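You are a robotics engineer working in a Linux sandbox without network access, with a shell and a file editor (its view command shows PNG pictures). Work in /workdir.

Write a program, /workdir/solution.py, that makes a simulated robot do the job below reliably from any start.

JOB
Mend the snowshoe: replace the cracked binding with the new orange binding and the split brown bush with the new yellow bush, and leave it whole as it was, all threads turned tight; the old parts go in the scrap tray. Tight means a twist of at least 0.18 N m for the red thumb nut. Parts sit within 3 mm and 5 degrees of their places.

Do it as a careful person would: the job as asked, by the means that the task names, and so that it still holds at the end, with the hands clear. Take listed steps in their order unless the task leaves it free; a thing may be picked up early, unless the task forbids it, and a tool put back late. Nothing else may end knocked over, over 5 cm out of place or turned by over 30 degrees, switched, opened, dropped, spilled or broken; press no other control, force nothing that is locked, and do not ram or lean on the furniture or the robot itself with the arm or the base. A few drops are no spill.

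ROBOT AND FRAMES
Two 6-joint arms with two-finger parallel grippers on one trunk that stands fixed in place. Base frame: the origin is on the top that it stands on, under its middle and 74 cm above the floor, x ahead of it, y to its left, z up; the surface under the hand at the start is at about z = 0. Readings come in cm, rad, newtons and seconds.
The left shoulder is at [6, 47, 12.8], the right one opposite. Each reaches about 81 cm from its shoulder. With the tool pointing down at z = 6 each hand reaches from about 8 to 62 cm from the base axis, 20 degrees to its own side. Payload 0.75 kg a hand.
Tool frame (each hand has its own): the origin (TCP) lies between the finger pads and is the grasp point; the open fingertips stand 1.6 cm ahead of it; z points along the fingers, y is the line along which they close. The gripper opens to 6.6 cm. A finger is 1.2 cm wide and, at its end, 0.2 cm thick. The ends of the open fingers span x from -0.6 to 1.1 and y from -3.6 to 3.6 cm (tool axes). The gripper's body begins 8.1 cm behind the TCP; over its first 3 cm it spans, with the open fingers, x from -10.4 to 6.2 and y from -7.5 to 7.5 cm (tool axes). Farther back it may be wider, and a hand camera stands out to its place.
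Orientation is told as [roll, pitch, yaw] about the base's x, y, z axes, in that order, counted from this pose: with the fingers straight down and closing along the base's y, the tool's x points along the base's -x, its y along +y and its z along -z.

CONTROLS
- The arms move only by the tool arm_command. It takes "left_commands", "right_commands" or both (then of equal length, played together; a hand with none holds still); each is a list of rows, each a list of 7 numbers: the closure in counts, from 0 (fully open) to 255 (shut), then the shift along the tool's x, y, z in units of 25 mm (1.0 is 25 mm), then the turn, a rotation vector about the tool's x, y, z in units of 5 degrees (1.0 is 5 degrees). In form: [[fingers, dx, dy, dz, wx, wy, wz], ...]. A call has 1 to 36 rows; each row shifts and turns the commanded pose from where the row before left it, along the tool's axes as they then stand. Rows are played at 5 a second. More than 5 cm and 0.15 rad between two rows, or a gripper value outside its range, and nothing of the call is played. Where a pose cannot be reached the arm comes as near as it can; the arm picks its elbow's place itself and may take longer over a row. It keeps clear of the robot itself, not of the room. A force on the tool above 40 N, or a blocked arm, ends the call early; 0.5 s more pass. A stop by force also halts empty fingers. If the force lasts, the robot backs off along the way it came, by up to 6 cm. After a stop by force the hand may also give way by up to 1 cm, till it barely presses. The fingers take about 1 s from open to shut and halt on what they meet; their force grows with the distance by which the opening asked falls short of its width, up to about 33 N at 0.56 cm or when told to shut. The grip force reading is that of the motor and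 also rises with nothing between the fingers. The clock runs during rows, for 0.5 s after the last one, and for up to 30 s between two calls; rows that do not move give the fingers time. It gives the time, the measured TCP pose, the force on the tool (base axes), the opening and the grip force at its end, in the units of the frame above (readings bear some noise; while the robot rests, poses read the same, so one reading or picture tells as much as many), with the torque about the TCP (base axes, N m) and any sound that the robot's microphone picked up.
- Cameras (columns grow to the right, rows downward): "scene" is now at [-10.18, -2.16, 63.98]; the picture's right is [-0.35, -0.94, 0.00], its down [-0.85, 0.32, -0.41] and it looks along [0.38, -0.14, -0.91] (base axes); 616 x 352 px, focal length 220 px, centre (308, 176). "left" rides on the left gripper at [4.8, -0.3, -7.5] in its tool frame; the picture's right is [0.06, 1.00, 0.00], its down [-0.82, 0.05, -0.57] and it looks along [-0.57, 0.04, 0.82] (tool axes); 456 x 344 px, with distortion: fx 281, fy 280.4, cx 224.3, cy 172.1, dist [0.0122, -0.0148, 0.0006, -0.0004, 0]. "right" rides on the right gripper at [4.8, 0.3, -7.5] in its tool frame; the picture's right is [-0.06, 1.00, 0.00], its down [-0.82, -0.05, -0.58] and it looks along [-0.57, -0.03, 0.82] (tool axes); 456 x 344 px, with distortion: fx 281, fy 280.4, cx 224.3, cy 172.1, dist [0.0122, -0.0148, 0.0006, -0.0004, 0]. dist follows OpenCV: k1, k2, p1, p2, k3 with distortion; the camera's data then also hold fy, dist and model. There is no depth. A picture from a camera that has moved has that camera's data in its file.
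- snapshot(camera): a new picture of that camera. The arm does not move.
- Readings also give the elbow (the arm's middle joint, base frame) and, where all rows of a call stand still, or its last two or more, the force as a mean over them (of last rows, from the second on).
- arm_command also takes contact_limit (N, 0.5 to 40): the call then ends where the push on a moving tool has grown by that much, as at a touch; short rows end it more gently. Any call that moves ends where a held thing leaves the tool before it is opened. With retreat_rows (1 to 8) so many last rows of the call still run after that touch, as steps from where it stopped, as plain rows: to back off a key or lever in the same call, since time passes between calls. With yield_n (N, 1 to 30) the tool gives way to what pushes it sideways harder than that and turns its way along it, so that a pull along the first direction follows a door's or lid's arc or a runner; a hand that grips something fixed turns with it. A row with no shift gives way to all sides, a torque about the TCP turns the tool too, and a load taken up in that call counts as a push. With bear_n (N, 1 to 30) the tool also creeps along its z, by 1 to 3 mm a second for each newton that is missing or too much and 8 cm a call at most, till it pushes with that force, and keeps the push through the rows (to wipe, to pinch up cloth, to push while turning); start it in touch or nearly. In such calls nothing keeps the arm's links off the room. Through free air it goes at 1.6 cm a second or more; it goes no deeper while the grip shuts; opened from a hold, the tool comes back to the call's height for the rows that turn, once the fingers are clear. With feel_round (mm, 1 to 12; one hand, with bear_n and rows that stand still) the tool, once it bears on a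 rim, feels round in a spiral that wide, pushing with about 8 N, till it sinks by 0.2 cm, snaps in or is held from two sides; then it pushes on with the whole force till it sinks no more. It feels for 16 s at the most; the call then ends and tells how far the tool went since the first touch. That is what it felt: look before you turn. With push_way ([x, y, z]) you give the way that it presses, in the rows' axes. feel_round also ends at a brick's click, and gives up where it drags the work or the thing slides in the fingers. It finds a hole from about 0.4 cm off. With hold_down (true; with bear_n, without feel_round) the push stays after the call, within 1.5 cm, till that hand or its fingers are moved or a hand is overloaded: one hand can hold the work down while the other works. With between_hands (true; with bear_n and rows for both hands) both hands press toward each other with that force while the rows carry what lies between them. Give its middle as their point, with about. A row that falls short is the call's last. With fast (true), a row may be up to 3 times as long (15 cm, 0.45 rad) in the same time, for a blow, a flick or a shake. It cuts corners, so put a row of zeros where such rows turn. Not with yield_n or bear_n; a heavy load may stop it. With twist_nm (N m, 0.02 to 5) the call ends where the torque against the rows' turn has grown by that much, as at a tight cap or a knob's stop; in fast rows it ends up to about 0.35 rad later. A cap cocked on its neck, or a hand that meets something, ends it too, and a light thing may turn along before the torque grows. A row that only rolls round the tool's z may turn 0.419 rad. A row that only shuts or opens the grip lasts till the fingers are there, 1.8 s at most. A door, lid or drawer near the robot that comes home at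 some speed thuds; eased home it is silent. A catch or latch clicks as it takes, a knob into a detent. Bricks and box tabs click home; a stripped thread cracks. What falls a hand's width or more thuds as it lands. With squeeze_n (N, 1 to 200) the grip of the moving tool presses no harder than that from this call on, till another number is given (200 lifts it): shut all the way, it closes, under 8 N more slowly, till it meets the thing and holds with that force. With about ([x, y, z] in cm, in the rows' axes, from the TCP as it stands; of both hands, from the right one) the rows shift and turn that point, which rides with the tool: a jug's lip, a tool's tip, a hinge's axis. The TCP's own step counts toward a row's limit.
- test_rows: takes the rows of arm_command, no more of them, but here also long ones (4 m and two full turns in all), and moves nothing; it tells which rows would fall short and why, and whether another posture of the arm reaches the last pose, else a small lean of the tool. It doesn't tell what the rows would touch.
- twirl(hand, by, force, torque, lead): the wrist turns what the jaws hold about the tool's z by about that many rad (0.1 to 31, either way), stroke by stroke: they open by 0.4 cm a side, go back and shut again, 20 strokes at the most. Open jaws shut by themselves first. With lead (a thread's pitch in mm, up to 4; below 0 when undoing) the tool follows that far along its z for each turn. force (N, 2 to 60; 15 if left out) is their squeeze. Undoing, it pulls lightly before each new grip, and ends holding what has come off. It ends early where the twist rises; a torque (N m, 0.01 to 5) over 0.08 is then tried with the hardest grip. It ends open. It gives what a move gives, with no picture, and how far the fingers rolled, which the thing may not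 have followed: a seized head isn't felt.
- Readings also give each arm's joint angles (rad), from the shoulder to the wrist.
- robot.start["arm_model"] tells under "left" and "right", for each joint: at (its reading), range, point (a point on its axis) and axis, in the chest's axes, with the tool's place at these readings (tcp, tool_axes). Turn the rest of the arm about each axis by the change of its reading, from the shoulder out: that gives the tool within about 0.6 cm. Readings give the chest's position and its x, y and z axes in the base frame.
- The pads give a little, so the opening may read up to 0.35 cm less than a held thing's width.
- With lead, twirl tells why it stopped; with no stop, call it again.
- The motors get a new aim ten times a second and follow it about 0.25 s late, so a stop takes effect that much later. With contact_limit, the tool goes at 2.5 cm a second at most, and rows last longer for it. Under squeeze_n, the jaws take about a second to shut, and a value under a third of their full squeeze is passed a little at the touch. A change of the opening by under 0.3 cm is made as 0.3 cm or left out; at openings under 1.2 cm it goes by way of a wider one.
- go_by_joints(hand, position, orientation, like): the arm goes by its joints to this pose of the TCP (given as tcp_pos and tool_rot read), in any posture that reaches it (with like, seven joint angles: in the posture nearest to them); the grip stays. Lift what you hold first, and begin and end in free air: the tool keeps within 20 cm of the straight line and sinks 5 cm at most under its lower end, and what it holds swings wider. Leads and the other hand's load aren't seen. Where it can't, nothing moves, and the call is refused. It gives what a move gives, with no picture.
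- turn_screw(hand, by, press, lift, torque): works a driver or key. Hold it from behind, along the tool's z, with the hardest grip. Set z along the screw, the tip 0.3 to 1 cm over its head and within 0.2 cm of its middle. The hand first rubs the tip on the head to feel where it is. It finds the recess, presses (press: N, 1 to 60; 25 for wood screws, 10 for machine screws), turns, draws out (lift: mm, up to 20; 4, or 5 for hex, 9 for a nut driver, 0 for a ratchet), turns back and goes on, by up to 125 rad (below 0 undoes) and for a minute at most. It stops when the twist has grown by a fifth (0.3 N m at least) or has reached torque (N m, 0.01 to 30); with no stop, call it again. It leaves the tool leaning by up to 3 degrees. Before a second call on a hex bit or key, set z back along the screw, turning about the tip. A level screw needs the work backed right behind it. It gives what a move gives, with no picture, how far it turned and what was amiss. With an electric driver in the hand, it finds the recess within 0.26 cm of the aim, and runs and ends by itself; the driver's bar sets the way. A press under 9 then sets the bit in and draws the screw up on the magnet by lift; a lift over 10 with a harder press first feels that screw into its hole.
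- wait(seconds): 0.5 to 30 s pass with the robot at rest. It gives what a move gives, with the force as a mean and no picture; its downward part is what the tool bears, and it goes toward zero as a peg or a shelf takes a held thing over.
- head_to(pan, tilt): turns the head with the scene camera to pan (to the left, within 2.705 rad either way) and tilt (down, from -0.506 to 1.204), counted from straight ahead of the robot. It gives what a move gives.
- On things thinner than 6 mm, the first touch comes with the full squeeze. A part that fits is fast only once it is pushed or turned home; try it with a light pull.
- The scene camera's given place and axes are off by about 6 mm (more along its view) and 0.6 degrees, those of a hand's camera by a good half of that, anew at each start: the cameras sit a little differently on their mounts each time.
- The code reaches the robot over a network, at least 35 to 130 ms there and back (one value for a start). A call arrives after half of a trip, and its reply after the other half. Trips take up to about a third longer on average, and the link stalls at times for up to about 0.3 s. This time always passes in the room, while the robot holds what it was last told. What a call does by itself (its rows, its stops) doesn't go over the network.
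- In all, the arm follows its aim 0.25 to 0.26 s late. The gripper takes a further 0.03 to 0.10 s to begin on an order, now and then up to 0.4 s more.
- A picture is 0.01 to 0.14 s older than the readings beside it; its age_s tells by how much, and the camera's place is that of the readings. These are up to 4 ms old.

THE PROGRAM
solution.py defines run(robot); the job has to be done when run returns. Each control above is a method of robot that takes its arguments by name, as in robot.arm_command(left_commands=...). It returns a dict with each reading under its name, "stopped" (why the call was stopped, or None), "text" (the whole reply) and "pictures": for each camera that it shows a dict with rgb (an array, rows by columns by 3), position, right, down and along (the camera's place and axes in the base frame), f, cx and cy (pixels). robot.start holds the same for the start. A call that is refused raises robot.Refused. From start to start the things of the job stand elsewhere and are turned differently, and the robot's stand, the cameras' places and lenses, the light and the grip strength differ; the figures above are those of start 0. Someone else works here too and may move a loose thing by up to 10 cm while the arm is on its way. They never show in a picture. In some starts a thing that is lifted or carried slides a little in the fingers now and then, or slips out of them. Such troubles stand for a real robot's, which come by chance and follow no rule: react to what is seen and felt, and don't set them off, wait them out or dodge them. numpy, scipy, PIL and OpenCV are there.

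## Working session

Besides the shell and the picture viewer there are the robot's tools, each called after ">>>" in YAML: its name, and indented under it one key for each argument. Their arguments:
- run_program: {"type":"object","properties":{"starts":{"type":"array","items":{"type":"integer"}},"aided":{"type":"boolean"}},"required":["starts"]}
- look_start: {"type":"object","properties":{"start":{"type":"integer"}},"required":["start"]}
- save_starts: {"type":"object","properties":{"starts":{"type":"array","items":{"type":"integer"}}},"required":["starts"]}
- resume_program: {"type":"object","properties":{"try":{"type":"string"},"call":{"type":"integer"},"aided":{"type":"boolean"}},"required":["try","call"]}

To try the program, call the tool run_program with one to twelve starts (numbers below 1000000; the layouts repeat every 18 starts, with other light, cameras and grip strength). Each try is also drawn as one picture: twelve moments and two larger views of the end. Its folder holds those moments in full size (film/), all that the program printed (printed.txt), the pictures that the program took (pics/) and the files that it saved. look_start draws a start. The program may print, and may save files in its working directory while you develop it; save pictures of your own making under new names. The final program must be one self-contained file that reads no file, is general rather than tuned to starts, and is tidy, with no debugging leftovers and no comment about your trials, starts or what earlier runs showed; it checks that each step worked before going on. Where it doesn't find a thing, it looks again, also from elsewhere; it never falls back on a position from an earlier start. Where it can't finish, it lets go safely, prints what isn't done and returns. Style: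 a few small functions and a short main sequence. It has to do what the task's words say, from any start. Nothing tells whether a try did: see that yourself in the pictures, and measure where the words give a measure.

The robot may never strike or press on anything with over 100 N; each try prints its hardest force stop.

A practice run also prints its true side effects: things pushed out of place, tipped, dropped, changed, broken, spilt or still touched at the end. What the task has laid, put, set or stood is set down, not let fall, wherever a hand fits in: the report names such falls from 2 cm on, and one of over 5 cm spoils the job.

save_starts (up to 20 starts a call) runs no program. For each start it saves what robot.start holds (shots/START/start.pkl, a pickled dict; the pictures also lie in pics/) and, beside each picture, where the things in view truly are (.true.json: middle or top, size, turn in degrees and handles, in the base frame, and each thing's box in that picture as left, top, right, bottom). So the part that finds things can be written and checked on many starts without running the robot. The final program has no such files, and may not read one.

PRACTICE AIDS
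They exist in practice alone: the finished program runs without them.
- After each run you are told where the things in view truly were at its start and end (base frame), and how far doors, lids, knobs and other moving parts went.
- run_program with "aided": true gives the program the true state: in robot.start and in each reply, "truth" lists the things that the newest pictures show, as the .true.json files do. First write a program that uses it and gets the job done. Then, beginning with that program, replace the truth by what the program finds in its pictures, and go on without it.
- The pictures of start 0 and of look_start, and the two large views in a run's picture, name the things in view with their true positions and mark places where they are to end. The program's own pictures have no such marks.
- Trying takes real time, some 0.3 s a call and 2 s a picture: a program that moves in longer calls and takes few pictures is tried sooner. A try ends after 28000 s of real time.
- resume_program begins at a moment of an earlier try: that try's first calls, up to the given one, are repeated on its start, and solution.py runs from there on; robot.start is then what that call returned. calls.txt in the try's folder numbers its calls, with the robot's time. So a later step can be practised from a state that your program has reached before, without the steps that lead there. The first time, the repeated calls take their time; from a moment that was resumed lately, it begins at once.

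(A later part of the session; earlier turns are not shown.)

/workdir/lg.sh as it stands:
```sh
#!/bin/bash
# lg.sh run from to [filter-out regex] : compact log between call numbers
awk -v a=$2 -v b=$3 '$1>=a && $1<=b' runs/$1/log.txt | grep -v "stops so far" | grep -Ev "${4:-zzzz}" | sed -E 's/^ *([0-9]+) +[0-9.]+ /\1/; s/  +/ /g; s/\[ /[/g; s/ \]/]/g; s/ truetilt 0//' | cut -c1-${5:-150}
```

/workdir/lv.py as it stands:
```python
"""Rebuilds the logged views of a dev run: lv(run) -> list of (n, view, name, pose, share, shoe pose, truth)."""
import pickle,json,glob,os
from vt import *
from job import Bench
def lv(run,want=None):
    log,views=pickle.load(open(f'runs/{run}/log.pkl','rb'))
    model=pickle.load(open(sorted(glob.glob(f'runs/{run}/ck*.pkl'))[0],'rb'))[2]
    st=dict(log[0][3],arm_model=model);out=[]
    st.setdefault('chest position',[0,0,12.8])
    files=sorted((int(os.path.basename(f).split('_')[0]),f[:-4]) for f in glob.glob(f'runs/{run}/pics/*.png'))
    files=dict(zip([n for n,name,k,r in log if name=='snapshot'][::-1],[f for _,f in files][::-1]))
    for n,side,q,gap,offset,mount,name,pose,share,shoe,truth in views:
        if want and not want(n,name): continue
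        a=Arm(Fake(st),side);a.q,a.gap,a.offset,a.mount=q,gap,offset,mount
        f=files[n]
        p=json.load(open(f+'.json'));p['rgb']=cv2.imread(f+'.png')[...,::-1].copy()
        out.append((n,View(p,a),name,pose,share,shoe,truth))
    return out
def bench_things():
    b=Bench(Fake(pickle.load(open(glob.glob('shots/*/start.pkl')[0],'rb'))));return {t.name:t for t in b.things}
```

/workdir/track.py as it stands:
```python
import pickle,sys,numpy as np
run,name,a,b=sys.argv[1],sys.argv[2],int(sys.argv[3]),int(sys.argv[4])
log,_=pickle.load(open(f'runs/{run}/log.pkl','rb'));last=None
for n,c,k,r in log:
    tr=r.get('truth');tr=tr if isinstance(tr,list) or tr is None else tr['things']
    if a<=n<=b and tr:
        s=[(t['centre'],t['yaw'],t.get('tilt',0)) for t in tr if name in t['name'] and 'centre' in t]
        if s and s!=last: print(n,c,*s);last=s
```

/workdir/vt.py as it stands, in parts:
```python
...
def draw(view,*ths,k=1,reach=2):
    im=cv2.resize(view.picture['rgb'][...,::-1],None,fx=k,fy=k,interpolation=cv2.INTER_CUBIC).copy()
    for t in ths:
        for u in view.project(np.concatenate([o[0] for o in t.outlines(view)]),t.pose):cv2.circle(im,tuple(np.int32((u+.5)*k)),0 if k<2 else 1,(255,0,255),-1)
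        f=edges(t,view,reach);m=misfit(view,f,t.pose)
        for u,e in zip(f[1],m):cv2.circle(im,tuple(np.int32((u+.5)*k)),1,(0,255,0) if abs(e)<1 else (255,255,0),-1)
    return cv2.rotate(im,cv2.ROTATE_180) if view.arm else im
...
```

>>> run_program:
  starts: [111,112,113,114,115,121,124,127,132,142,149,156]
  aided: true

```text
start 111: the program ran to its end; ended at 460 s after 236 calls; force stops 0; side effects: snowshoe was pushed out of place; picture: runs/031_start111/film.png
truly, at the start (base frame, cm): orange binding middle [16.3, -28.3, 2.7], turned 68.0 degrees; yellow bush middle [37.8, 5.5, 3.1], turned -90.0 degrees; new yellow bush middle [44.9, -3.6, 0.6], turned 21.0 degrees; red thumb nut middle [37.8, 5.5, 4.4], turned -90.0 degrees; red thumb nut middle [26.2, 5.5, 4.4], turned -90.0 degrees; cracked binding middle [32.0, 9.0, 4.7], turned -90.0 degrees; split brown bush middle [26.2, 5.5, 3.1], turned -90.0 degrees; scrap tray top [44.5, 47.5, 0.4], turned -92.0 degrees; blue snowshoe middle [32.0, 10.1, 2.5], turned -90.0 degrees; scrap tray middle [44.5, 47.5, 1.8], turned -92.0 degrees; snowshoe leaflet middle [60.9, 3.9, 13.3], turned -92.0 degrees
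truly, at the end (base frame, cm): orange binding middle [16.3, -28.3, 2.7], turned 68.0 degrees; yellow bush middle [38.2, -3.4, 3.1], turned -90.0 degrees; new yellow bush middle [44.9, -3.6, 0.6], turned 21.0 degrees; red thumb nut middle [46.6, -11.0, 0.8], turned 58.0 degrees; red thumb nut middle [17.1, -13.3, 0.8], turned 38.0 degrees; cracked binding middle [32.3, 0.0, 4.7], turned -90.0 degrees; split brown bush middle [26.6, -3.5, 3.1], turned -90.0 degrees; scrap tray top [44.5, 47.5, 0.4], turned -92.0 degrees; scrap tray middle [44.5, 47.5, 1.8], turned -92.0 degrees
Trying again: the nut is not between the fingers.
Trying again: the nut is not between the fingers.
Trying again: the nut is not between the fingers.
FAILED 230 444.6 Missed('the nut is not between the fingers') 0@0 1@39

start 112: the program ran to its end; ended at 1023 s after 538 calls; force stops 0; side effects: none; picture: runs/031_start112/film.png
truly, at the start (base frame, cm): orange binding middle [37.4, -38.3, 2.7], turned -79.0 degrees; yellow bush middle [37.8, -4.5, 3.1], turned -90.0 degrees; new yellow bush middle [15.1, -24.5, 0.6], turned 57.0 degrees; red thumb nut middle [37.8, -4.5, 4.4], turned -90.0 degrees; red thumb nut middle [26.2, -4.5, 4.4], turned -90.0 degrees; cracked binding middle [32.0, -1.0, 4.7], turned -90.0 degrees; scrap tray top [32.6, 40.2, 0.4], turned -104.0 degrees; blue snowshoe middle [32.0, 0.1, 2.5], turned -90.0 degrees; snowshoe leaflet middle [57.6, 4.2, 13.3], turned -90.0 degrees; scrap tray middle [32.6, 40.2, 1.8], turned -104.0 degrees
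truly, at the end (base frame, cm): orange binding middle [32.3, -1.5, 4.7], turned -90.0 degrees; red thumb nut middle [38.1, -4.9, 4.4], turned 13.0 degrees; red thumb nut middle [26.5, -5.0, 4.4], turned 12.0 degrees; cracked binding middle [33.3, 40.3, 3.1], turned 167.0 degrees; split brown bush middle [36.9, 33.0, 1.0], turned 167.0 degrees; scrap tray top [32.6, 40.2, 0.4], turned -104.0 degrees; scrap tray middle [32.6, 40.2, 1.8], turned -104.0 degrees
done 534 1014.6 0@0 1@39 2@185 3@233 4@256 5@289 6@346 7@528

start 113: the program ran to its end; ended at 1091 s after 584 calls; force stops 0; side effects: none; picture: runs/031_start113/film.png
truly, at the start (base frame, cm): orange binding middle [30.1, -40.8, 2.7], turned 22.0 degrees; yellow bush middle [42.8, -9.5, 3.1], turned -90.0 degrees; new yellow bush middle [20.1, -9.9, 0.6], turned -170.0 degrees; red thumb nut middle [42.8, -9.5, 4.4], turned -90.0 degrees; red thumb nut middle [31.2, -9.5, 4.4], turned -90.0 degrees; cracked binding middle [37.0, -6.0, 4.7], turned -90.0 degrees; split brown bush middle [31.2, -9.5, 3.1], turned -90.0 degrees; scrap tray top [36.1, 32.3, 0.4], turned -82.0 degrees; blue snowshoe middle [37.0, -4.9, 2.5], turned -90.0 degrees; snowshoe leaflet middle [65.7, 5.8, 13.3], turned -93.0 degrees; scrap tray middle [36.1, 32.3, 1.8], turned -82.0 degrees
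truly, at the end (base frame, cm): orange binding middle [37.5, -6.5, 4.7], turned -89.0 degrees; red thumb nut middle [43.4, -9.9, 4.4], turned 3.0 degrees; red thumb nut middle [31.8, -10.0, 4.4], turned -11.0 degrees; cracked binding middle [36.2, 32.4, 3.1], turned -172.0 degrees; split brown bush middle [42.3, 27.0, 1.0], turned -173.0 degrees; scrap tray top [36.1, 32.3, 0.4], turned -82.0 degrees; scrap tray middle [36.1, 32.3, 1.8], turned -82.0 degrees
done 580 1082.4 0@0 1@39 2@191 3@256 4@297 5@330 6@387 7@574

start 114: the program ran to its end; ended at 1099 s after 581 calls; force stops 0; side effects: none; picture: runs/031_start114/film.png
truly, at the start (base frame, cm): orange binding middle [40.2, -52.9, 2.7], turned 40.0 degrees; yellow bush middle [42.8, -19.5, 3.1], turned -90.0 degrees; new yellow bush middle [11.0, -30.5, 0.6], turned -154.0 degrees; red thumb nut middle [42.8, -19.5, 4.4], turned -90.0 degrees; red thumb nut middle [31.2, -19.5, 4.4], turned -90.0 degrees; cracked binding middle [37.0, -16.0, 4.7], turned -90.0 degrees; split brown bush middle [31.2, -19.5, 3.1], turned -90.0 degrees; scrap tray top [33.6, 22.6, 0.4], turned -94.0 degrees; blue snowshoe middle [37.0, -14.9, 2.5], turned -90.0 degrees; scrap tray middle [33.6, 22.6, 1.8], turned -94.0 degrees; snowshoe leaflet middle [68.6, -14.8, 13.3], turned -92.0 degrees
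truly, at the end (base frame, cm): orange binding middle [38.0, -16.7, 4.7], turned -89.0 degrees; red thumb nut middle [43.8, -20.1, 4.4], turned 23.0 degrees; red thumb nut middle [32.2, -20.3, 4.4], turned 2.0 degrees; cracked binding middle [33.8, 22.5, 3.1], turned 176.0 degrees; split brown bush middle [38.6, 16.1, 1.0], turned 176.0 degrees; scrap tray top [33.6, 22.6, 0.4], turned -94.0 degrees; scrap tray middle [33.6, 22.6, 1.8], turned -94.0 degrees; blue snowshoe middle [37.9, -15.6, 2.5], turned -89.0 degrees
done 577 1091.9 0@0 1@41 2@192 3@255 4@299 5@332 6@389 7@571

start 115: the program ran to its end; ended at 1217 s after 676 calls; force stops 0; side effects: none; picture: runs/031_start115/film.png
truly, at the start (base frame, cm): orange binding middle [40.0, -33.0, 2.7], turned 41.0 degrees; new yellow bush middle [14.4, -13.7, 0.6], turned -123.0 degrees; red thumb nut middle [42.8, 0.5, 4.4], turned -90.0 degrees; red thumb nut middle [31.2, 0.5, 4.4], turned -90.0 degrees; cracked binding middle [37.0, 4.0, 4.7], turned -90.0 degrees; split brown bush middle [31.2, 0.5, 3.1], turned -90.0 degrees; scrap tray top [33.2, 39.0, 0.4], turned -89.0 degrees; blue snowshoe middle [37.0, 5.1, 2.5], turned -90.0 degrees; scrap tray middle [33.2, 39.0, 1.8], turned -89.0 degrees; snowshoe leaflet middle [66.9, 2.9, 13.3], turned -94.0 degrees
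truly, at the end (base frame, cm): orange binding middle [36.5, 3.2, 4.7], turned -92.0 degrees; yellow bush middle [42.3, -0.5, 3.1], turned -94.0 degrees; new yellow bush middle [30.6, -0.3, 3.1], turned -130.0 degrees; red thumb nut middle [42.3, -0.5, 4.4], turned 11.0 degrees; red thumb nut middle [30.7, -0.2, 4.4], turned 7.0 degrees; cracked binding middle [33.4, 39.0, 3.1], turned -180.0 degrees; split brown bush middle [39.0, 33.0, 1.0], turned -179.0 degrees; scrap tray top [33.2, 39.0, 0.4], turned -89.0 degrees; scrap tray middle [33.2, 39.0, 1.8], turned -89.0 degrees
Trying again: the new bush is not under the hand.
done 672 1212.2 0@0 1@47 2@220 3@287 4@329 5@362 6@436 7@647

start 121: the program ran to its end; ended at 1113 s after 623 calls; force stops 0; side effects: none; picture: runs/031_start121/film.png
truly, at the start (base frame, cm): orange binding middle [54.0, -44.9, 2.7], turned 4.0 degrees; new yellow bush middle [18.3, -35.0, 0.6], turned 121.0 degrees; red thumb nut middle [42.8, -14.5, 4.4], turned -90.0 degrees; red thumb nut middle [31.2, -14.5, 4.4], turned -90.0 degrees; cracked binding middle [37.0, -11.0, 4.7], turned -90.0 degrees; split brown bush middle [31.2, -14.5, 3.1], turned -90.0 degrees; scrap tray top [42.2, 29.0, 0.4], turned -71.0 degrees; blue snowshoe middle [37.0, -9.9, 2.5], turned -90.0 degrees; scrap tray middle [42.2, 29.0, 1.8], turned -71.0 degrees; snowshoe leaflet middle [68.7, -10.3, 13.3], turned -88.0 degrees
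truly, at the end (base frame, cm): orange binding middle [38.2, -11.4, 4.7], turned -87.0 degrees; red thumb nut middle [44.1, -14.7, 4.4], turned 5.0 degrees; red thumb nut middle [32.5, -15.1, 4.4], turned 17.0 degrees; cracked binding middle [42.4, 29.1, 3.1], turned -161.0 degrees; split brown bush middle [49.4, 25.1, 1.0], turned -162.0 degrees; scrap tray top [42.2, 29.0, 0.4], turned -71.0 degrees; scrap tray middle [42.2, 29.0, 1.8], turned -71.0 degrees; blue snowshoe middle [38.1, -10.3, 2.5], turned -88.0 degrees
done 619 1105.9 0@0 1@65 2@218 3@282 4@322 5@364 6@426 7@613

start 124: the program ran to its end; ended at 1032 s after 583 calls; force stops 0; side effects: none; picture: runs/031_start124/film.png
truly, at the start (base frame, cm): orange binding middle [34.2, -46.2, 2.7], turned 66.0 degrees; yellow bush middle [42.8, -14.5, 3.1], turned -90.0 degrees; new yellow bush middle [19.2, -35.4, 0.6], turned 154.0 degrees; red thumb nut middle [42.8, -14.5, 4.4], turned -90.0 degrees; red thumb nut middle [31.2, -14.5, 4.4], turned -90.0 degrees; cracked binding middle [37.0, -11.0, 4.7], turned -90.0 degrees; scrap tray top [24.5, 26.0, 0.4], turned -89.0 degrees; scrap tray middle [24.5, 26.0, 1.8], turned -89.0 degrees; blue snowshoe middle [37.0, -9.9, 2.5], turned -90.0 degrees
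truly, at the end (base frame, cm): orange binding middle [37.2, -11.8, 4.7], turned -90.0 degrees; red thumb nut middle [43.0, -15.3, 4.4], turned -12.0 degrees; red thumb nut middle [31.4, -15.3, 4.4], turned 5.0 degrees; cracked binding middle [24.6, 25.9, 3.1], turned -179.0 degrees; split brown bush middle [30.2, 20.0, 1.0], turned -180.0 degrees; scrap tray top [24.5, 26.0, 0.4], turned -89.0 degrees; scrap tray middle [24.5, 26.0, 1.8], turned -89.0 degrees; blue snowshoe middle [37.2, -10.6, 2.5], turned -90.0 degrees
Trying again: the new bush is not under the hand.
done 579 1024.8 0@0 1@39 2@190 3@253 4@293 5@327 6@397 7@573

start 127: the program ran to its end; ended at 1115 s after 600 calls; force stops 0; side effects: none; picture: runs/031_start127/film.png
truly, at the start (base frame, cm): orange binding middle [35.9, -58.0, 2.7], turned 6.0 degrees; yellow bush middle [37.8, -19.5, 3.1], turned -90.0 degrees; new yellow bush middle [46.2, -18.1, 0.6], turned -11.0 degrees; red thumb nut middle [37.8, -19.5, 4.4], turned -90.0 degrees; red thumb nut middle [26.2, -19.5, 4.4], turned -90.0 degrees; cracked binding middle [32.0, -16.0, 4.7], turned -90.0 degrees; scrap tray top [33.6, 22.8, 0.4], turned -100.0 degrees; blue snowshoe middle [32.0, -14.9, 2.5], turned -90.0 degrees; scrap tray middle [33.6, 22.8, 1.8], turned -100.0 degrees; snowshoe leaflet middle [61.0, -19.0, 13.3], turned -94.0 degrees
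truly, at the end (base frame, cm): orange binding middle [33.1, -16.2, 4.7], turned -87.0 degrees; new yellow bush middle [27.3, -19.9, 3.1], turned 169.0 degrees; red thumb nut middle [38.9, -19.5, 4.4], turned 7.0 degrees; red thumb nut middle [27.3, -19.9, 4.4], turned 6.0 degrees; cracked binding middle [33.7, 22.8, 3.1], turned 170.0 degrees; split brown bush middle [38.0, 16.0, 1.0], turned 170.0 degrees; scrap tray top [33.6, 22.8, 0.4], turned -100.0 degrees; scrap tray middle [33.6, 22.8, 1.8], turned -100.0 degrees; blue snowshoe middle [33.0, -15.1, 2.5], turned -88.0 degrees; snowshoe leaflet middle [61.0, -19.0, 13.3], turned -94.0 degrees
Trying again: the cracked binding is not under the hand.
done 596 1107.7 0@0 1@39 2@192 3@256 4@309 5@342 6@399 7@590

start 132: the program ran to its end; ended at 1061 s after 588 calls; force stops 0; side effects: none; picture: runs/031_start132/film.png
truly, at the start (base frame, cm): orange binding middle [40.2, -52.9, 2.7], turned 40.0 degrees; yellow bush middle [42.8, -19.5, 3.1], turned -90.0 degrees; new yellow bush middle [11.0, -30.5, 0.6], turned -154.0 degrees; red thumb nut middle [42.8, -19.5, 4.4], turned -90.0 degrees; red thumb nut middle [31.2, -19.5, 4.4], turned -90.0 degrees; cracked binding middle [37.0, -16.0, 4.7], turned -90.0 degrees; split brown bush middle [31.2, -19.5, 3.1], turned -90.0 degrees; scrap tray top [33.6, 22.6, 0.4], turned -94.0 degrees; scrap tray middle [33.6, 22.6, 1.8], turned -94.0 degrees; blue snowshoe middle [37.0, -14.9, 2.5], turned -90.0 degrees
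truly, at the end (base frame, cm): orange binding middle [37.1, -16.7, 4.7], turned -91.0 degrees; red thumb nut middle [42.9, -20.2, 4.4], turned 15.0 degrees; red thumb nut middle [31.3, -20.1, 4.4], turned -6.0 degrees; cracked binding middle [33.6, 22.5, 3.1], turned 175.0 degrees; split brown bush middle [38.6, 16.1, 1.0], turned 176.0 degrees; scrap tray top [33.6, 22.6, 0.4], turned -94.0 degrees; scrap tray middle [33.6, 22.6, 1.8], turned -94.0 degrees; blue snowshoe middle [37.2, -15.5, 2.5], turned -90.0 degrees
done 584 1054.5 0@0 1@39 2@192 3@256 4@298 5@332 6@390 7@578

start 142: the program ran to its end; ended at 1048 s after 579 calls; force stops 0; side effects: none; picture: runs/031_start142/film.png
truly, at the start (base frame, cm): orange binding middle [34.2, -46.2, 2.7], turned 66.0 degrees; yellow bush middle [42.8, -14.5, 3.1], turned -90.0 degrees; new yellow bush middle [19.2, -35.4, 0.6], turned 154.0 degrees; red thumb nut middle [42.8, -14.5, 4.4], turned -90.0 degrees; red thumb nut middle [31.2, -14.5, 4.4], turned -90.0 degrees; cracked binding middle [37.0, -11.0, 4.7], turned -90.0 degrees; split brown bush middle [31.2, -14.5, 3.1], turned -90.0 degrees; scrap tray top [24.5, 26.0, 0.4], turned -89.0 degrees; blue snowshoe middle [37.0, -9.9, 2.5], turned -90.0 degrees; scrap tray middle [24.5, 26.0, 1.8], turned -89.0 degrees
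truly, at the end (base frame, cm): orange binding middle [37.6, -11.2, 4.7], turned -90.0 degrees; red thumb nut middle [43.3, -14.8, 4.4], turned 3.0 degrees; red thumb nut middle [31.7, -14.9, 4.4], turned 21.0 degrees; cracked binding middle [24.6, 26.0, 3.1], turned -179.0 degrees; split brown bush middle [30.2, 20.0, 1.0], turned -180.0 degrees; scrap tray top [24.5, 26.0, 0.4], turned -89.0 degrees; scrap tray middle [24.5, 26.0, 1.8], turned -89.0 degrees; blue snowshoe middle [37.5, -10.2, 2.5], turned -90.0 degrees
done 575 1041.0 0@0 1@39 2@189 3@252 4@294 5@327 6@384 7@569

start 149: the program ran to its end; ended at 1083 s after 595 calls; force stops 0; side effects: none; picture: runs/031_start149/film.png
truly, at the start (base frame, cm): orange binding middle [30.1, -40.8, 2.7], turned 22.0 degrees; yellow bush middle [42.8, -9.5, 3.1], turned -90.0 degrees; new yellow bush middle [20.1, -9.9, 0.6], turned -170.0 degrees; red thumb nut middle [42.8, -9.5, 4.4], turned -90.0 degrees; red thumb nut middle [31.2, -9.5, 4.4], turned -90.0 degrees; cracked binding middle [37.0, -6.0, 4.7], turned -90.0 degrees; split brown bush middle [31.2, -9.5, 3.1], turned -90.0 degrees; scrap tray top [36.1, 32.3, 0.4], turned -82.0 degrees; blue snowshoe middle [37.0, -4.9, 2.5], turned -90.0 degrees; snowshoe leaflet middle [65.7, 5.8, 13.3], turned -93.0 degrees; scrap tray middle [36.1, 32.3, 1.8], turned -82.0 degrees
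truly, at the end (base frame, cm): orange binding middle [37.3, -6.6, 4.7], turned -91.0 degrees; red thumb nut middle [42.9, -10.2, 4.4], turned -2.0 degrees; red thumb nut middle [31.3, -10.1, 4.4], turned 24.0 degrees; cracked binding middle [36.6, 32.6, 3.1], turned -173.0 degrees; split brown bush middle [42.5, 27.0, 1.0], turned -172.0 degrees; scrap tray top [36.1, 32.3, 0.4], turned -82.0 degrees; scrap tray middle [36.1, 32.3, 1.8], turned -82.0 degrees
done 591 1075.0 0@0 1@39 2@196 3@259 4@301 5@336 6@395 7@585

start 156: the program ran to its end; ended at 461 s after 257 calls; force stops 0; side effects: none; picture: runs/031_start156/film.png
truly, at the start (base frame, cm): orange binding middle [57.1, -48.0, 2.7], turned 61.0 degrees; yellow bush middle [42.8, -14.5, 3.1], turned -90.0 degrees; new yellow bush middle [23.5, -12.6, 0.6], turned 52.0 degrees; red thumb nut middle [42.8, -14.5, 4.4], turned -90.0 degrees; red thumb nut middle [31.2, -14.5, 4.4], turned -90.0 degrees; cracked binding middle [37.0, -11.0, 4.7], turned -90.0 degrees; split brown bush middle [31.2, -14.5, 3.1], turned -90.0 degrees; scrap tray top [34.5, 27.8, 0.4], turned -87.0 degrees; blue snowshoe middle [37.0, -9.9, 2.5], turned -90.0 degrees; scrap tray middle [34.5, 27.8, 1.8], turned -87.0 degrees; snowshoe leaflet middle [68.0, 1.9, 13.3], turned -91.0 degrees
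truly, at the end (base frame, cm): orange binding middle [57.1, -48.0, 2.7], turned 61.0 degrees; yellow bush middle [20.1, -18.3, 0.6], turned -88.0 degrees; new yellow bush middle [23.5, -12.6, 0.6], turned 52.0 degrees; red thumb nut middle [22.6, -30.4, 0.8], turned 24.0 degrees; red thumb nut middle [22.1, -24.4, 0.8], turned 31.0 degrees; cracked binding middle [37.6, -11.1, 4.7], turned -89.0 degrees; split brown bush middle [31.9, -14.8, 3.1], turned -89.0 degrees; scrap tray top [34.5, 27.8, 0.4], turned -87.0 degrees; scrap tray middle [34.5, 27.8, 1.8], turned -87.0 degrees; blue snowshoe middle [37.6, -10.0, 2.5], turned -89.0 degrees
Trying again: the split bush is not under the hand.
Trying again: the split bush is not under the hand.
Trying again: the split bush is not under the hand.
FAILED 252 452.4 Missed('the split bush is not under the hand') 0@0 1@39 2@194
```

```bash
cd /workdir; grep -n "raised" runs/031_start111/log.txt | head -3 | cut -c1-100; python3 track.py 031_start111 "red thumb" 150 230 | cut -c1-120 | tail -22
```

```text
215: 196  386.5    raised Missed('the nut is not between the fingers')
228: 208  407.1    raised Missed('the nut is not between the fingers')
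240: 219  425.6    raised Missed('the nut is not between the fingers')
150 arm_command ([37.7, -3.6, 4.5], -119.0, 0) ([17.1, -13.3, 0.8], 38.0, 0)
152 arm_command ([37.7, -3.5, 4.5], -119.0, 0) ([17.1, -13.3, 0.8], 38.0, 0)
153 arm_command ([38.0, -3.5, 4.6], -150.0, 0) ([17.1, -13.3, 0.8], 38.0, 0)
154 arm_command ([38.0, -3.5, 4.6], -151.0, 0) ([17.1, -13.3, 0.8], 38.0, 0)
159 arm_command ([37.9, -3.5, 4.7], -178.0, 0) ([17.1, -13.3, 0.8], 38.0, 0)
166 arm_command ([37.8, -3.5, 4.9], 152.0, 0) ([17.1, -13.3, 0.8], 38.0, 0)
167 arm_command ([37.9, -3.6, 4.8], 152.0, 0) ([17.1, -13.3, 0.8], 38.0, 0)
172 arm_command ([37.9, -3.6, 4.9], 124.0, 0) ([17.1, -13.3, 0.8], 38.0, 0)
180 arm_command ([38.0, -3.5, 5.0], 97.0, 0) ([17.1, -13.3, 0.8], 38.0, 0)
186 arm_command ([38.1, -3.5, 5.0], 97.0, 0) ([17.1, -13.3, 0.8], 38.0, 0)
187 arm_command ([38.1, -3.5, 5.0], 64.0, 0) ([17.1, -13.3, 0.8], 38.0, 0)
192 arm_command ([38.1, -3.5, 5.1], 62.0, 0) ([17.1, -13.3, 0.8], 38.0, 0)
193 arm_command ([38.1, -3.4, 5.4], 34.0, 0) ([17.1, -13.3, 0.8], 38.0, 0)
194 arm_command ([38.6, -3.5, 5.1], 50.0, 31) ([17.1, -13.3, 0.8], 38.0, 0)
195 arm_command ([46.6, -11.0, 0.8], 58.0, 180) ([17.1, -13.3, 0.8], 38.0, 0)
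```

```bash
cd /workdir && ./lg.sh 031_start156 208 252 "sight_shoe|put_aside|mv " 130; cat > show.py <<'E'
"""show.py RUN k call... : draws the logged fits at those calls."""
from lv import *
import sys
T=bench_things();ims=[];k=float(sys.argv[2]);calls=[int(x) for x in sys.argv[3:]]
for n,v,name,pose,share,shoe,truth in lv(sys.argv[1],lambda n,name:n in calls):
    t=T[name];t.pose=pose;im=draw(v,t,k=k);cv2.putText(im,f'{n} {name} {share:.2f}',(5,20),0,.6,(255,255,255),2);ims.append(im)
w=2 if k>1 else 3
while len(ims)%w and len(ims)>w: ims.append(ims[0]*0)
cv2.imwrite('tmp.png',np.vstack([np.hstack(ims[i:i+w]) for i in range(0,len(ims),w)]))
E
```

```text
209 shut r [44.06 -14.41 4.42] tilt[0.3 0.1] q5=0.61 e=[-2 -19 -3 1 2 -2] Fz=0.3 Tz=0.04 gap=2.08
209 set_down right [20.39 -18.68 0. 0. 0. 0.03]
217 scrap split bush
217 grasp right split bush
221 fit snowshoe 0.34 [38.08 -14.71 0.03] [0. 0. 2.] err [4. -1.1 0.3]
225 fit split bush 0.11 [32.57 -15.57 2.51] [0. 0. 2.] err [6.7 -7.7 0.1]
225 raised Missed('the split bush is not under the hand')
226 grasp right split bush
230 fit snowshoe 0.34 [38.09 -14.72 0.01] [0. 0. 1.9] err [4.1 -1.2 0.1]
234 fit split bush 0.13 [32.26 -14.82 2.5] [0. 0. 1.9] err [3.6 -0.2 -0.]
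234 raised Missed('the split bush is not under the hand')
235 grasp right split bush
239 fit snowshoe 0.32 [38.09 -14.7 0.02] [0. 0. 1.9] err [4.1 -1. 0.2]
243 fit split bush 0.16 [32.29 -14.85 2.49] [0. 0. 1.9] err [3.9 -0.5 -0.1]
243 raised Missed('the split bush is not under the hand')
244 grasp right split bush
248 fit snowshoe 0.33 [38.09 -14.7 0.01] [0. 0. 1.9] err [4.1 -1. 0.1]
252 fit split bush 0.16 [32.27 -14.85 2.51] [0. 0. 1.9] err [3.7 -0.5 0.1]
252 raised Missed('the split bush is not under the hand')
252 raised Missed('the split bush is not under the hand')
252 Traceback (most recent call last):
```

```bash
cd /workdir && ./lg.sh 031_start111 136 197 "sight_shoe|put_aside" 135; python3 show.py 031_start156 2 225 243
```

```text
137 mv r [38.35 -3.4 6.22] tilt[-0.1 -0.1] q5=2.88 e=[3 2 6 -2 -4 -1] Fz=5.4 Tz=-0.06 gap=4.56 miss [1. -0.8 -1.3]
138 mv r [38.28 -3.4 5.21] tilt[0.1 -0.1] q5=2.88 e=[2 3 4 -1 -3 3] Fz=4.7 Tz=0.0 gap=4.56 miss [0.2 -0.7 -1.4]
140 fit nut 0.93 [38.21 -3.32 3.72] [0. 0. -0.2] err [4.1 1.8 0.7]
141 mv r [38.19 -3.28 5.7] tilt[0.2 0.2] q5=2.88 e=[2 -41 -11 3 4 1] Fz=-7.4 Tz=0.06 gap=3.66 miss [-0.2 0.4 3.2]
142 mv r [38.21 -3.09 5.67] tilt[0.3 0.8] q5=2.88 e=[-3 5 -12 1 0 -4] Fz=5.2 Tz=0.01 gap=3.66 miss [0. 2.4 3.]
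143 mv r [38.23 -3.32 5.28] tilt[0.1 -0.1] q5=2.88 e=[-2 2 -10 -2 5 -4] Fz=2.6 Tz=-0.03 gap=3.66 miss [0.2 0.1 -0.9]
144 shut r [38.16 -3.46 5.13] tilt[-0.4 -0.6] q5=2.88 e=[-1 -3 -6 -3 -7 -2] Fz=0.0 Tz=-0.03 gap=2.29
145 roll r [38.05 -3.45 5.18] tilt[-0.6 -1.] q5=-2.90 e=[-4 -7 3 -1 -20 -5] Fz=6.5 Tz=-0.08 gap=2.29
147 roll r [38.28 -3.44 4.96] tilt[-0.3 -0.6] q5=2.89 e=[0 -8 -4 -1 -4 8] Fz=-0.5 Tz=0.06 gap=3.6
148 fit nut 1.00 [38.18 -3.35 3.83] [0. 0. -0.2] err [4.8 2.5 0.8]
149 mv r [38.12 -3.39 5.21] tilt[-0.3 -0.3] q5=2.90 e=[2 -46 7 2 -5 1] Fz=-2.4 Tz=0.04 gap=3.6 miss [-0.6 -0.4 -2.7]
150 mv r [38.14 -3.47 5.44] tilt[-0.1 -0.3] q5=2.90 e=[2 -43 5 -2 -5 -5] Fz=-0.5 Tz=-0.06 gap=3.6 miss [-0.4 -1.2 -0.4]
151 mv r [38.33 -3.18 5.39] tilt[0.1 0.] q5=2.89 e=[2 -1 -5 3 -5 -2] Fz=-2.1 Tz=0.0 gap=3.6 miss [1.5 1.7 -0.8]
152 shut r [38.28 -3.14 5.39] tilt[-0. 0.] q5=2.89 e=[2 -3 -2 1 -8 -2] Fz=2.8 Tz=0.02 gap=2.43
153 roll r [38.6 -3.13 5.44] tilt[0.4 0.6] q5=-2.90 e=[6 0 -6 1 6 -3] Fz=7.6 Tz=-0.03 gap=2.4
155 roll r [38.39 -3.14 5.4] tilt[0.1 0.2] q5=2.89 e=[3 -2 -3 0 -4 11] Fz=4.6 Tz=0.03 gap=3.6
156 fit nut 0.93 [38.42 -3.28 3.94] [0. 0. -0.2] err [4.2 2.2 0.9]
157 mv r [38.45 -3.29 5.78] tilt[0.2 0.3] q5=2.90 e=[-2 -41 -13 -3 6 5] Fz=-6.0 Tz=-0.03 gap=3.6 miss [0.2 -0. 1.9]
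158 shut r [38.43 -3.27 5.81] tilt[0.2 0.3] q5=2.90 e=[-2 -41 -12 -3 5 2] Fz=0.5 Tz=0.03 gap=2.44
159 roll r [38.34 -3.33 5.91] tilt[-0.1 0.] q5=-2.90 e=[-3 -41 -7 -3 -5 -3] Fz=0.6 Tz=-0.07 gap=2.44
161 roll r [38.53 -3.37 6.09] tilt[0.3 0.2] q5=2.89 e=[0 -39 -6 0 -4 11] Fz=-6.0 Tz=0.08 gap=3.64
162 fit nut 0.89 [38.34 -3.35 4.03] [0. 0. -0.2] err [4.4 1.5 0.8]
163 mv r [38.2 -3.57 5.27] tilt[-0.5 -0.4] q5=2.89 e=[2 2 1 2 -3 6] Fz=0.8 Tz=0.04 gap=3.64 miss [-1.4 -2.2 -4.1]
164 mv r [38.3 -3.37 5.81] tilt[0.2 -0.1] q5=2.89 e=[1 -42 -11 -1 3 -2] Fz=-7.1 Tz=-0.02 gap=3.64 miss [-0.4 -0.2 1.4]
165 shut r [38.31 -3.38 5.82] tilt[0.2 -0.1] q5=2.88 e=[2 -42 -11 -1 3 -1] Fz=-1.2 Tz=0.02 gap=2.31
166 roll r [38.27 -3.37 5.98] tilt[0. -0.2] q5=-2.89 e=[1 -43 -5 -2 -5 -7] Fz=-2.3 Tz=-0.07 gap=2.31
168 roll r [38.39 -3.3 6.19] tilt[0.3 0.] q5=2.89 e=[2 -42 1 -1 -6 8] Fz=-4.2 Tz=0.05 gap=3.61
169 fit nut 0.98 [38.34 -3.38 4.09] [0. 0. -0.2] err [4.4 2.2 0.4]
170 mv r [38.33 -3.43 5.58] tilt[-0.1 0.1] q5=2.90 e=[-1 3 3 1 -1 4] Fz=6.0 Tz=0.04 gap=3.61 miss [-0.2 -0.5 -1.7]
171 shut r [38.3 -3.41 5.57] tilt[-0.3 0.1] q5=2.90 e=[-1 2 5 -1 -3 4] Fz=6.1 Tz=-0.05 gap=2.48
172 roll r [38.28 -3.4 5.62] tilt[-0.4 0.] q5=-2.90 e=[-1 0 11 -2 -10 -2] Fz=9.3 Tz=-0.04 gap=2.48
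174 roll r [38.28 -3.57 5.3] tilt[-0.6 -0.5] q5=2.89 e=[-1 -5 8 2 -12 9] Fz=0.4 Tz=0.02 gap=3.57
175 fit nut 0.93 [38.33 -3.34 4.19] [0. 0. -0.2] err [4.3 2.6 0.4]
176 mv r [38.62 -3.04 5.97] tilt[0.5 0.5] q5=2.90 e=[2 -46 -3 -2 -11 4] Fz=-7.6 Tz=0.02 gap=3.57 miss [2.9 3.1 1.3]
177 mv r [38.12 -3.56 5.83] tilt[-0.5 -0.5] q5=2.89 e=[2 -43 4 2 0 -2] Fz=-0.4 Tz=-0.04 gap=3.57 miss [-2.1 -2.2 -0.1]
178 mv r [38.33 -3.33 5.86] tilt[-0.1 -0.1] q5=2.89 e=[2 2 -8 -3 -6 5] Fz=-1.1 Tz=0.02 gap=3.57 miss [0. 0.1 0.2]
179 shut r [38.36 -3.32 5.86] tilt[0.1 -0.2] q5=2.89 e=[1 1 -8 1 -6 2] Fz=2.0 Tz=0.02 gap=2.4
180 roll r [38.55 -3.26 5.92] tilt[0.3 -0.1] q5=-2.89 e=[2 -2 1 3 -7 -7] Fz=6.7 Tz=-0.04 gap=2.38
182 roll r [38.54 -3.18 5.69] tilt[0.3 0.2] q5=2.90 e=[2 -3 -5 0 4 4] Fz=1.0 Tz=0.0 gap=3.58
183 fit nut 0.98 [38.5 -3.32 4.27] [0. 0. -0.2] err [5. 1.8 0.2]
184 mv r [38.44 -3.29 6.33] tilt[0.2 0.3] q5=2.90 e=[-2 -40 -11 2 4 -4] Fz=-7.8 Tz=0.05 gap=3.58 miss [-0.6 0.3 4.1]
185 mv r [38.59 -3.36 5.9] tilt[0. 0.] q5=2.89 e=[-1 2 -10 -3 4 -2] Fz=2.8 Tz=-0.1 gap=3.58 miss [0.8 -0.4 -0.1]
186 shut r [38.52 -3.31 5.81] tilt[-0. 0.] q5=2.89 e=[-3 2 -12 -3 7 -1] Fz=-0.5 Tz=0.03 gap=2.37
187 roll r [38.59 -3.25 5.85] tilt[-0. -0.] q5=-2.89 e=[-2 -3 -2 -3 1 -6] Fz=9.6 Tz=-0.07 gap=2.33
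189 roll r [38.64 -3.37 5.67] tilt[-0.1 -0.3] q5=2.89 e=[-1 -5 -5 0 2 6] Fz=1.2 Tz=0.02 gap=3.61
190 fit nut 0.93 [38.57 -3.28 4.35] [0. 0. -0.2] err [4.7 2.2 1.]
191 mv r [38.63 -3.3 5.86] tilt[-0. -0.2] q5=2.90 e=[2 -45 -9 3 3 0] Fz=-8.3 Tz=-0.02 gap=3.61 miss [0.5 -0.2 -1.4]
192 shut r [38.55 -3.2 5.99] tilt[-0.1 0.] q5=2.90 e=[1 -44 -8 0 3 -3] Fz=-0.7 Tz=0.05 gap=2.48
193 roll r [38.61 -3.22 6.28] tilt[0.1 -0.] q5=-2.89 e=[1 -42 -1 4 -5 -12] Fz=-4.0 Tz=-0.04 gap=2.48
195 roll r [38.59 -3.07 6.45] tilt[0.1 0.5] q5=2.90 e=[1 -38 -2 -2 1 2] Fz=-0.6 Tz=0.02 gap=3.58
196 fit nut 0.11 [38.43 -3.35 4.44] [0. 0. -0.2] err [-81.7 76.5 43.9] truetilt 180
196 raised Missed('the nut is not between the fingers')
197 unscrew nut
197 pin_shoe
```

View /workdir/tmp.png

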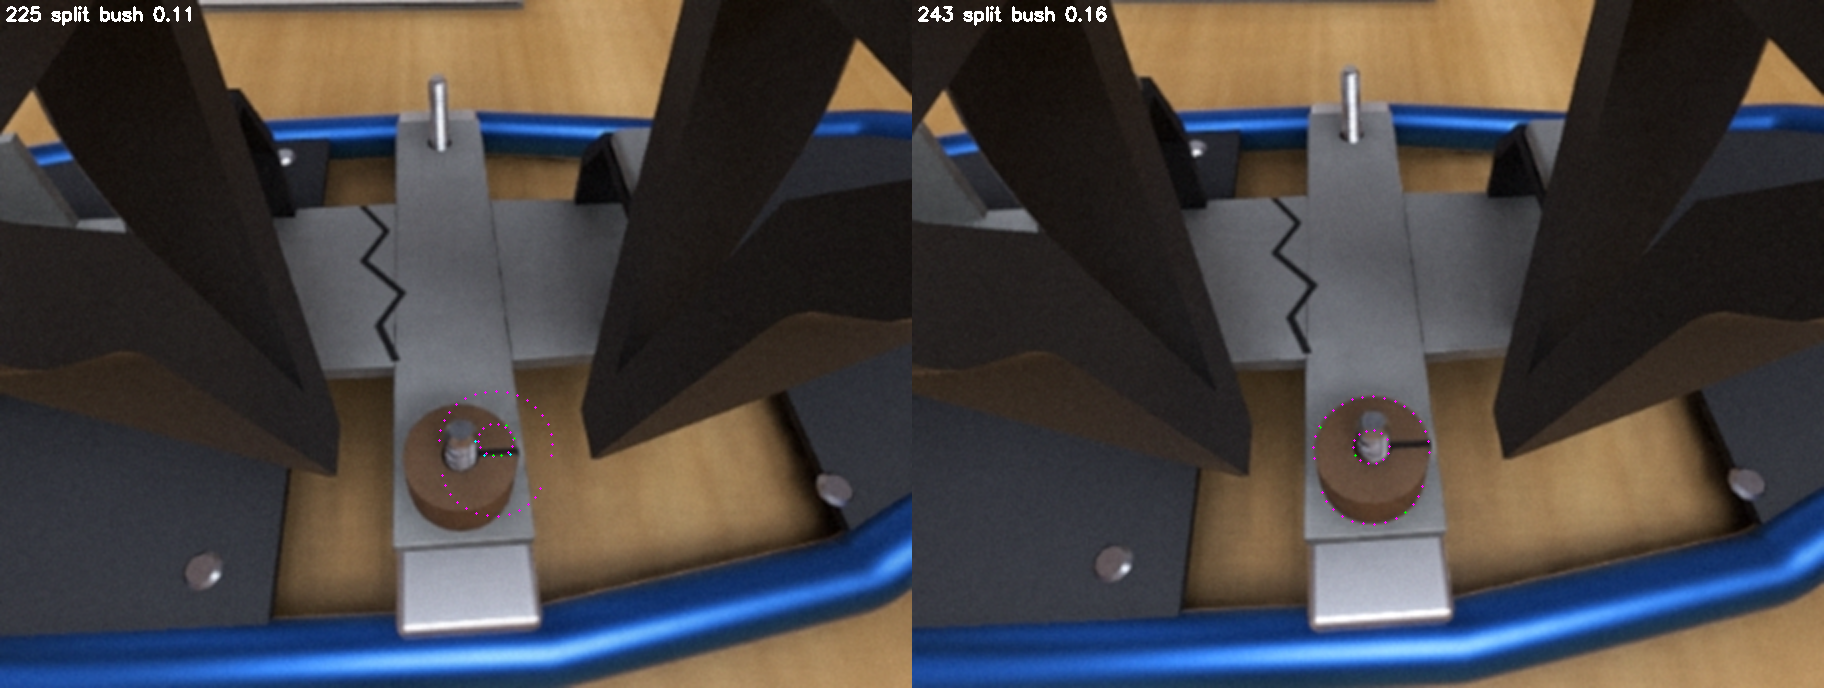

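```bash
cd /workdir && cat > cast.py <<'E'
import cv2,numpy as np,glob,sys
np.set_printoptions(precision=3,suppress=True,linewidth=200)
for d in sorted(glob.glob('runs/031_*')):
    for c in('right','left'):
        W=[]
        for f in sorted(glob.glob(f'{d}/pics/*_{c}.png')):
            im=cv2.imread(f)[::4,::4,::-1].astype(np.float32).reshape(-1,3);r,g,b=im.T
            w=im[(r-b>.25*r)&(g>.62*r)&(r>70)&(g-b>.12*r)&(b>.25*r)]
            if len(w)>300: W.append(np.r_[np.median(w[:,0]),np.median(w[:,1:]/w[:,:1],0),len(w)/len(im),im.mean()])
        W=np.array(W);print(d[14:],c,len(W),'red %3.0f±%2.0f g/r %.3f±%.3f b/r %.3f±%.3f share min %.2f mean %3.0f±%2.0f'%(*np.c_[W.mean(0),W.std(0)][:3].ravel(),W[:,3].min(),W[:,4].mean(),W[:,4].std()),'first',W[0,:3])
E
python3 cast.py
```

```text
111 right 39 red 179±25 g/r 0.741±0.015 b/r 0.433±0.029 share min 0.20 mean  80±13 first [191.      0.72    0.402]
111 left 10 red 205±21 g/r 0.710±0.010 b/r 0.407±0.019 share min 0.17 mean  94± 6 first [187.      0.699   0.383]
112 right 92 red 146±25 g/r 0.744±0.017 b/r 0.463±0.028 share min 0.06 mean  67±12 first [149.      0.721   0.428]
112 left 15 red 168±22 g/r 0.745±0.022 b/r 0.447±0.031 share min 0.10 mean  84± 6 first [162.      0.747   0.445]
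113 right 96 red 158±26 g/r 0.750±0.016 b/r 0.476±0.028 share min 0.06 mean  70±12 first [164.      0.725   0.439]
113 left 16 red 151±17 g/r 0.748±0.017 b/r 0.452±0.022 share min 0.19 mean  75± 6 first [133.      0.738   0.443]
114 right 98 red 194±27 g/r 0.753±0.014 b/r 0.500±0.026 share min 0.09 mean  90±16 first [178.      0.733   0.456]
114 left 15 red 192±23 g/r 0.747±0.017 b/r 0.484±0.028 share min 0.27 mean  99±11 first [186.      0.739   0.476]
115 right 108 red 181±35 g/r 0.803±0.039 b/r 0.531±0.052 share min 0.08 mean  91±21 first [183.      0.782   0.495]
115 left 22 red 180±35 g/r 0.740±0.035 b/r 0.462±0.050 share min 0.13 mean  94±13 first [132.      0.712   0.424]
121 right 110 red 207±35 g/r 0.779±0.027 b/r 0.504±0.040 share min 0.12 mean 111±21 first [225.      0.769   0.474]
121 left 15 red 220±30 g/r 0.758±0.040 b/r 0.475±0.058 share min 0.25 mean 120±15 first [234.      0.756   0.49 ]
124 right 100 red 183±26 g/r 0.813±0.013 b/r 0.551±0.025 share min 0.07 mean  88±16 first [178.      0.787   0.502]
124 left 15 red 189±23 g/r 0.802±0.023 b/r 0.529±0.032 share min 0.20 mean 100±10 first [154.      0.734   0.463]
127 right 96 red 187±31 g/r 0.753±0.016 b/r 0.450±0.028 share min 0.10 mean  87±15 first [198.      0.734   0.417]
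127 left 18 red 203±17 g/r 0.703±0.018 b/r 0.391±0.024 share min 0.30 mean  93± 8 first [198.      0.658   0.357]
132 right 96 red 159±21 g/r 0.740±0.014 b/r 0.450±0.026 share min 0.08 mean  70±12 first [163.      0.729   0.428]
132 left 15 red 175±16 g/r 0.724±0.018 b/r 0.421±0.023 share min 0.27 mean  84± 9 first [180.      0.681   0.387]
142 right 96 red 193±40 g/r 0.815±0.036 b/r 0.547±0.049 share min 0.08 mean  98±20 first [197.      0.785   0.489]
142 left 15 red 166±28 g/r 0.813±0.029 b/r 0.532±0.044 share min 0.25 mean  95±14 first [130.      0.754   0.457]
149 right 98 red 158±24 g/r 0.757±0.014 b/r 0.492±0.026 share min 0.06 mean  72±13 first [173.      0.73    0.447]
149 left 15 red 161±22 g/r 0.756±0.022 b/r 0.481±0.030 share min 0.18 mean  82± 8 first [125.      0.741   0.458]
156 right 46 red 172±22 g/r 0.789±0.014 b/r 0.539±0.030 share min 0.21 mean  80±12 first [187.      0.763   0.495]
156 left 7 red 188±15 g/r 0.820±0.009 b/r 0.560±0.022 share min 0.22 mean  96± 7 first [185.      0.818   0.55 ]
```

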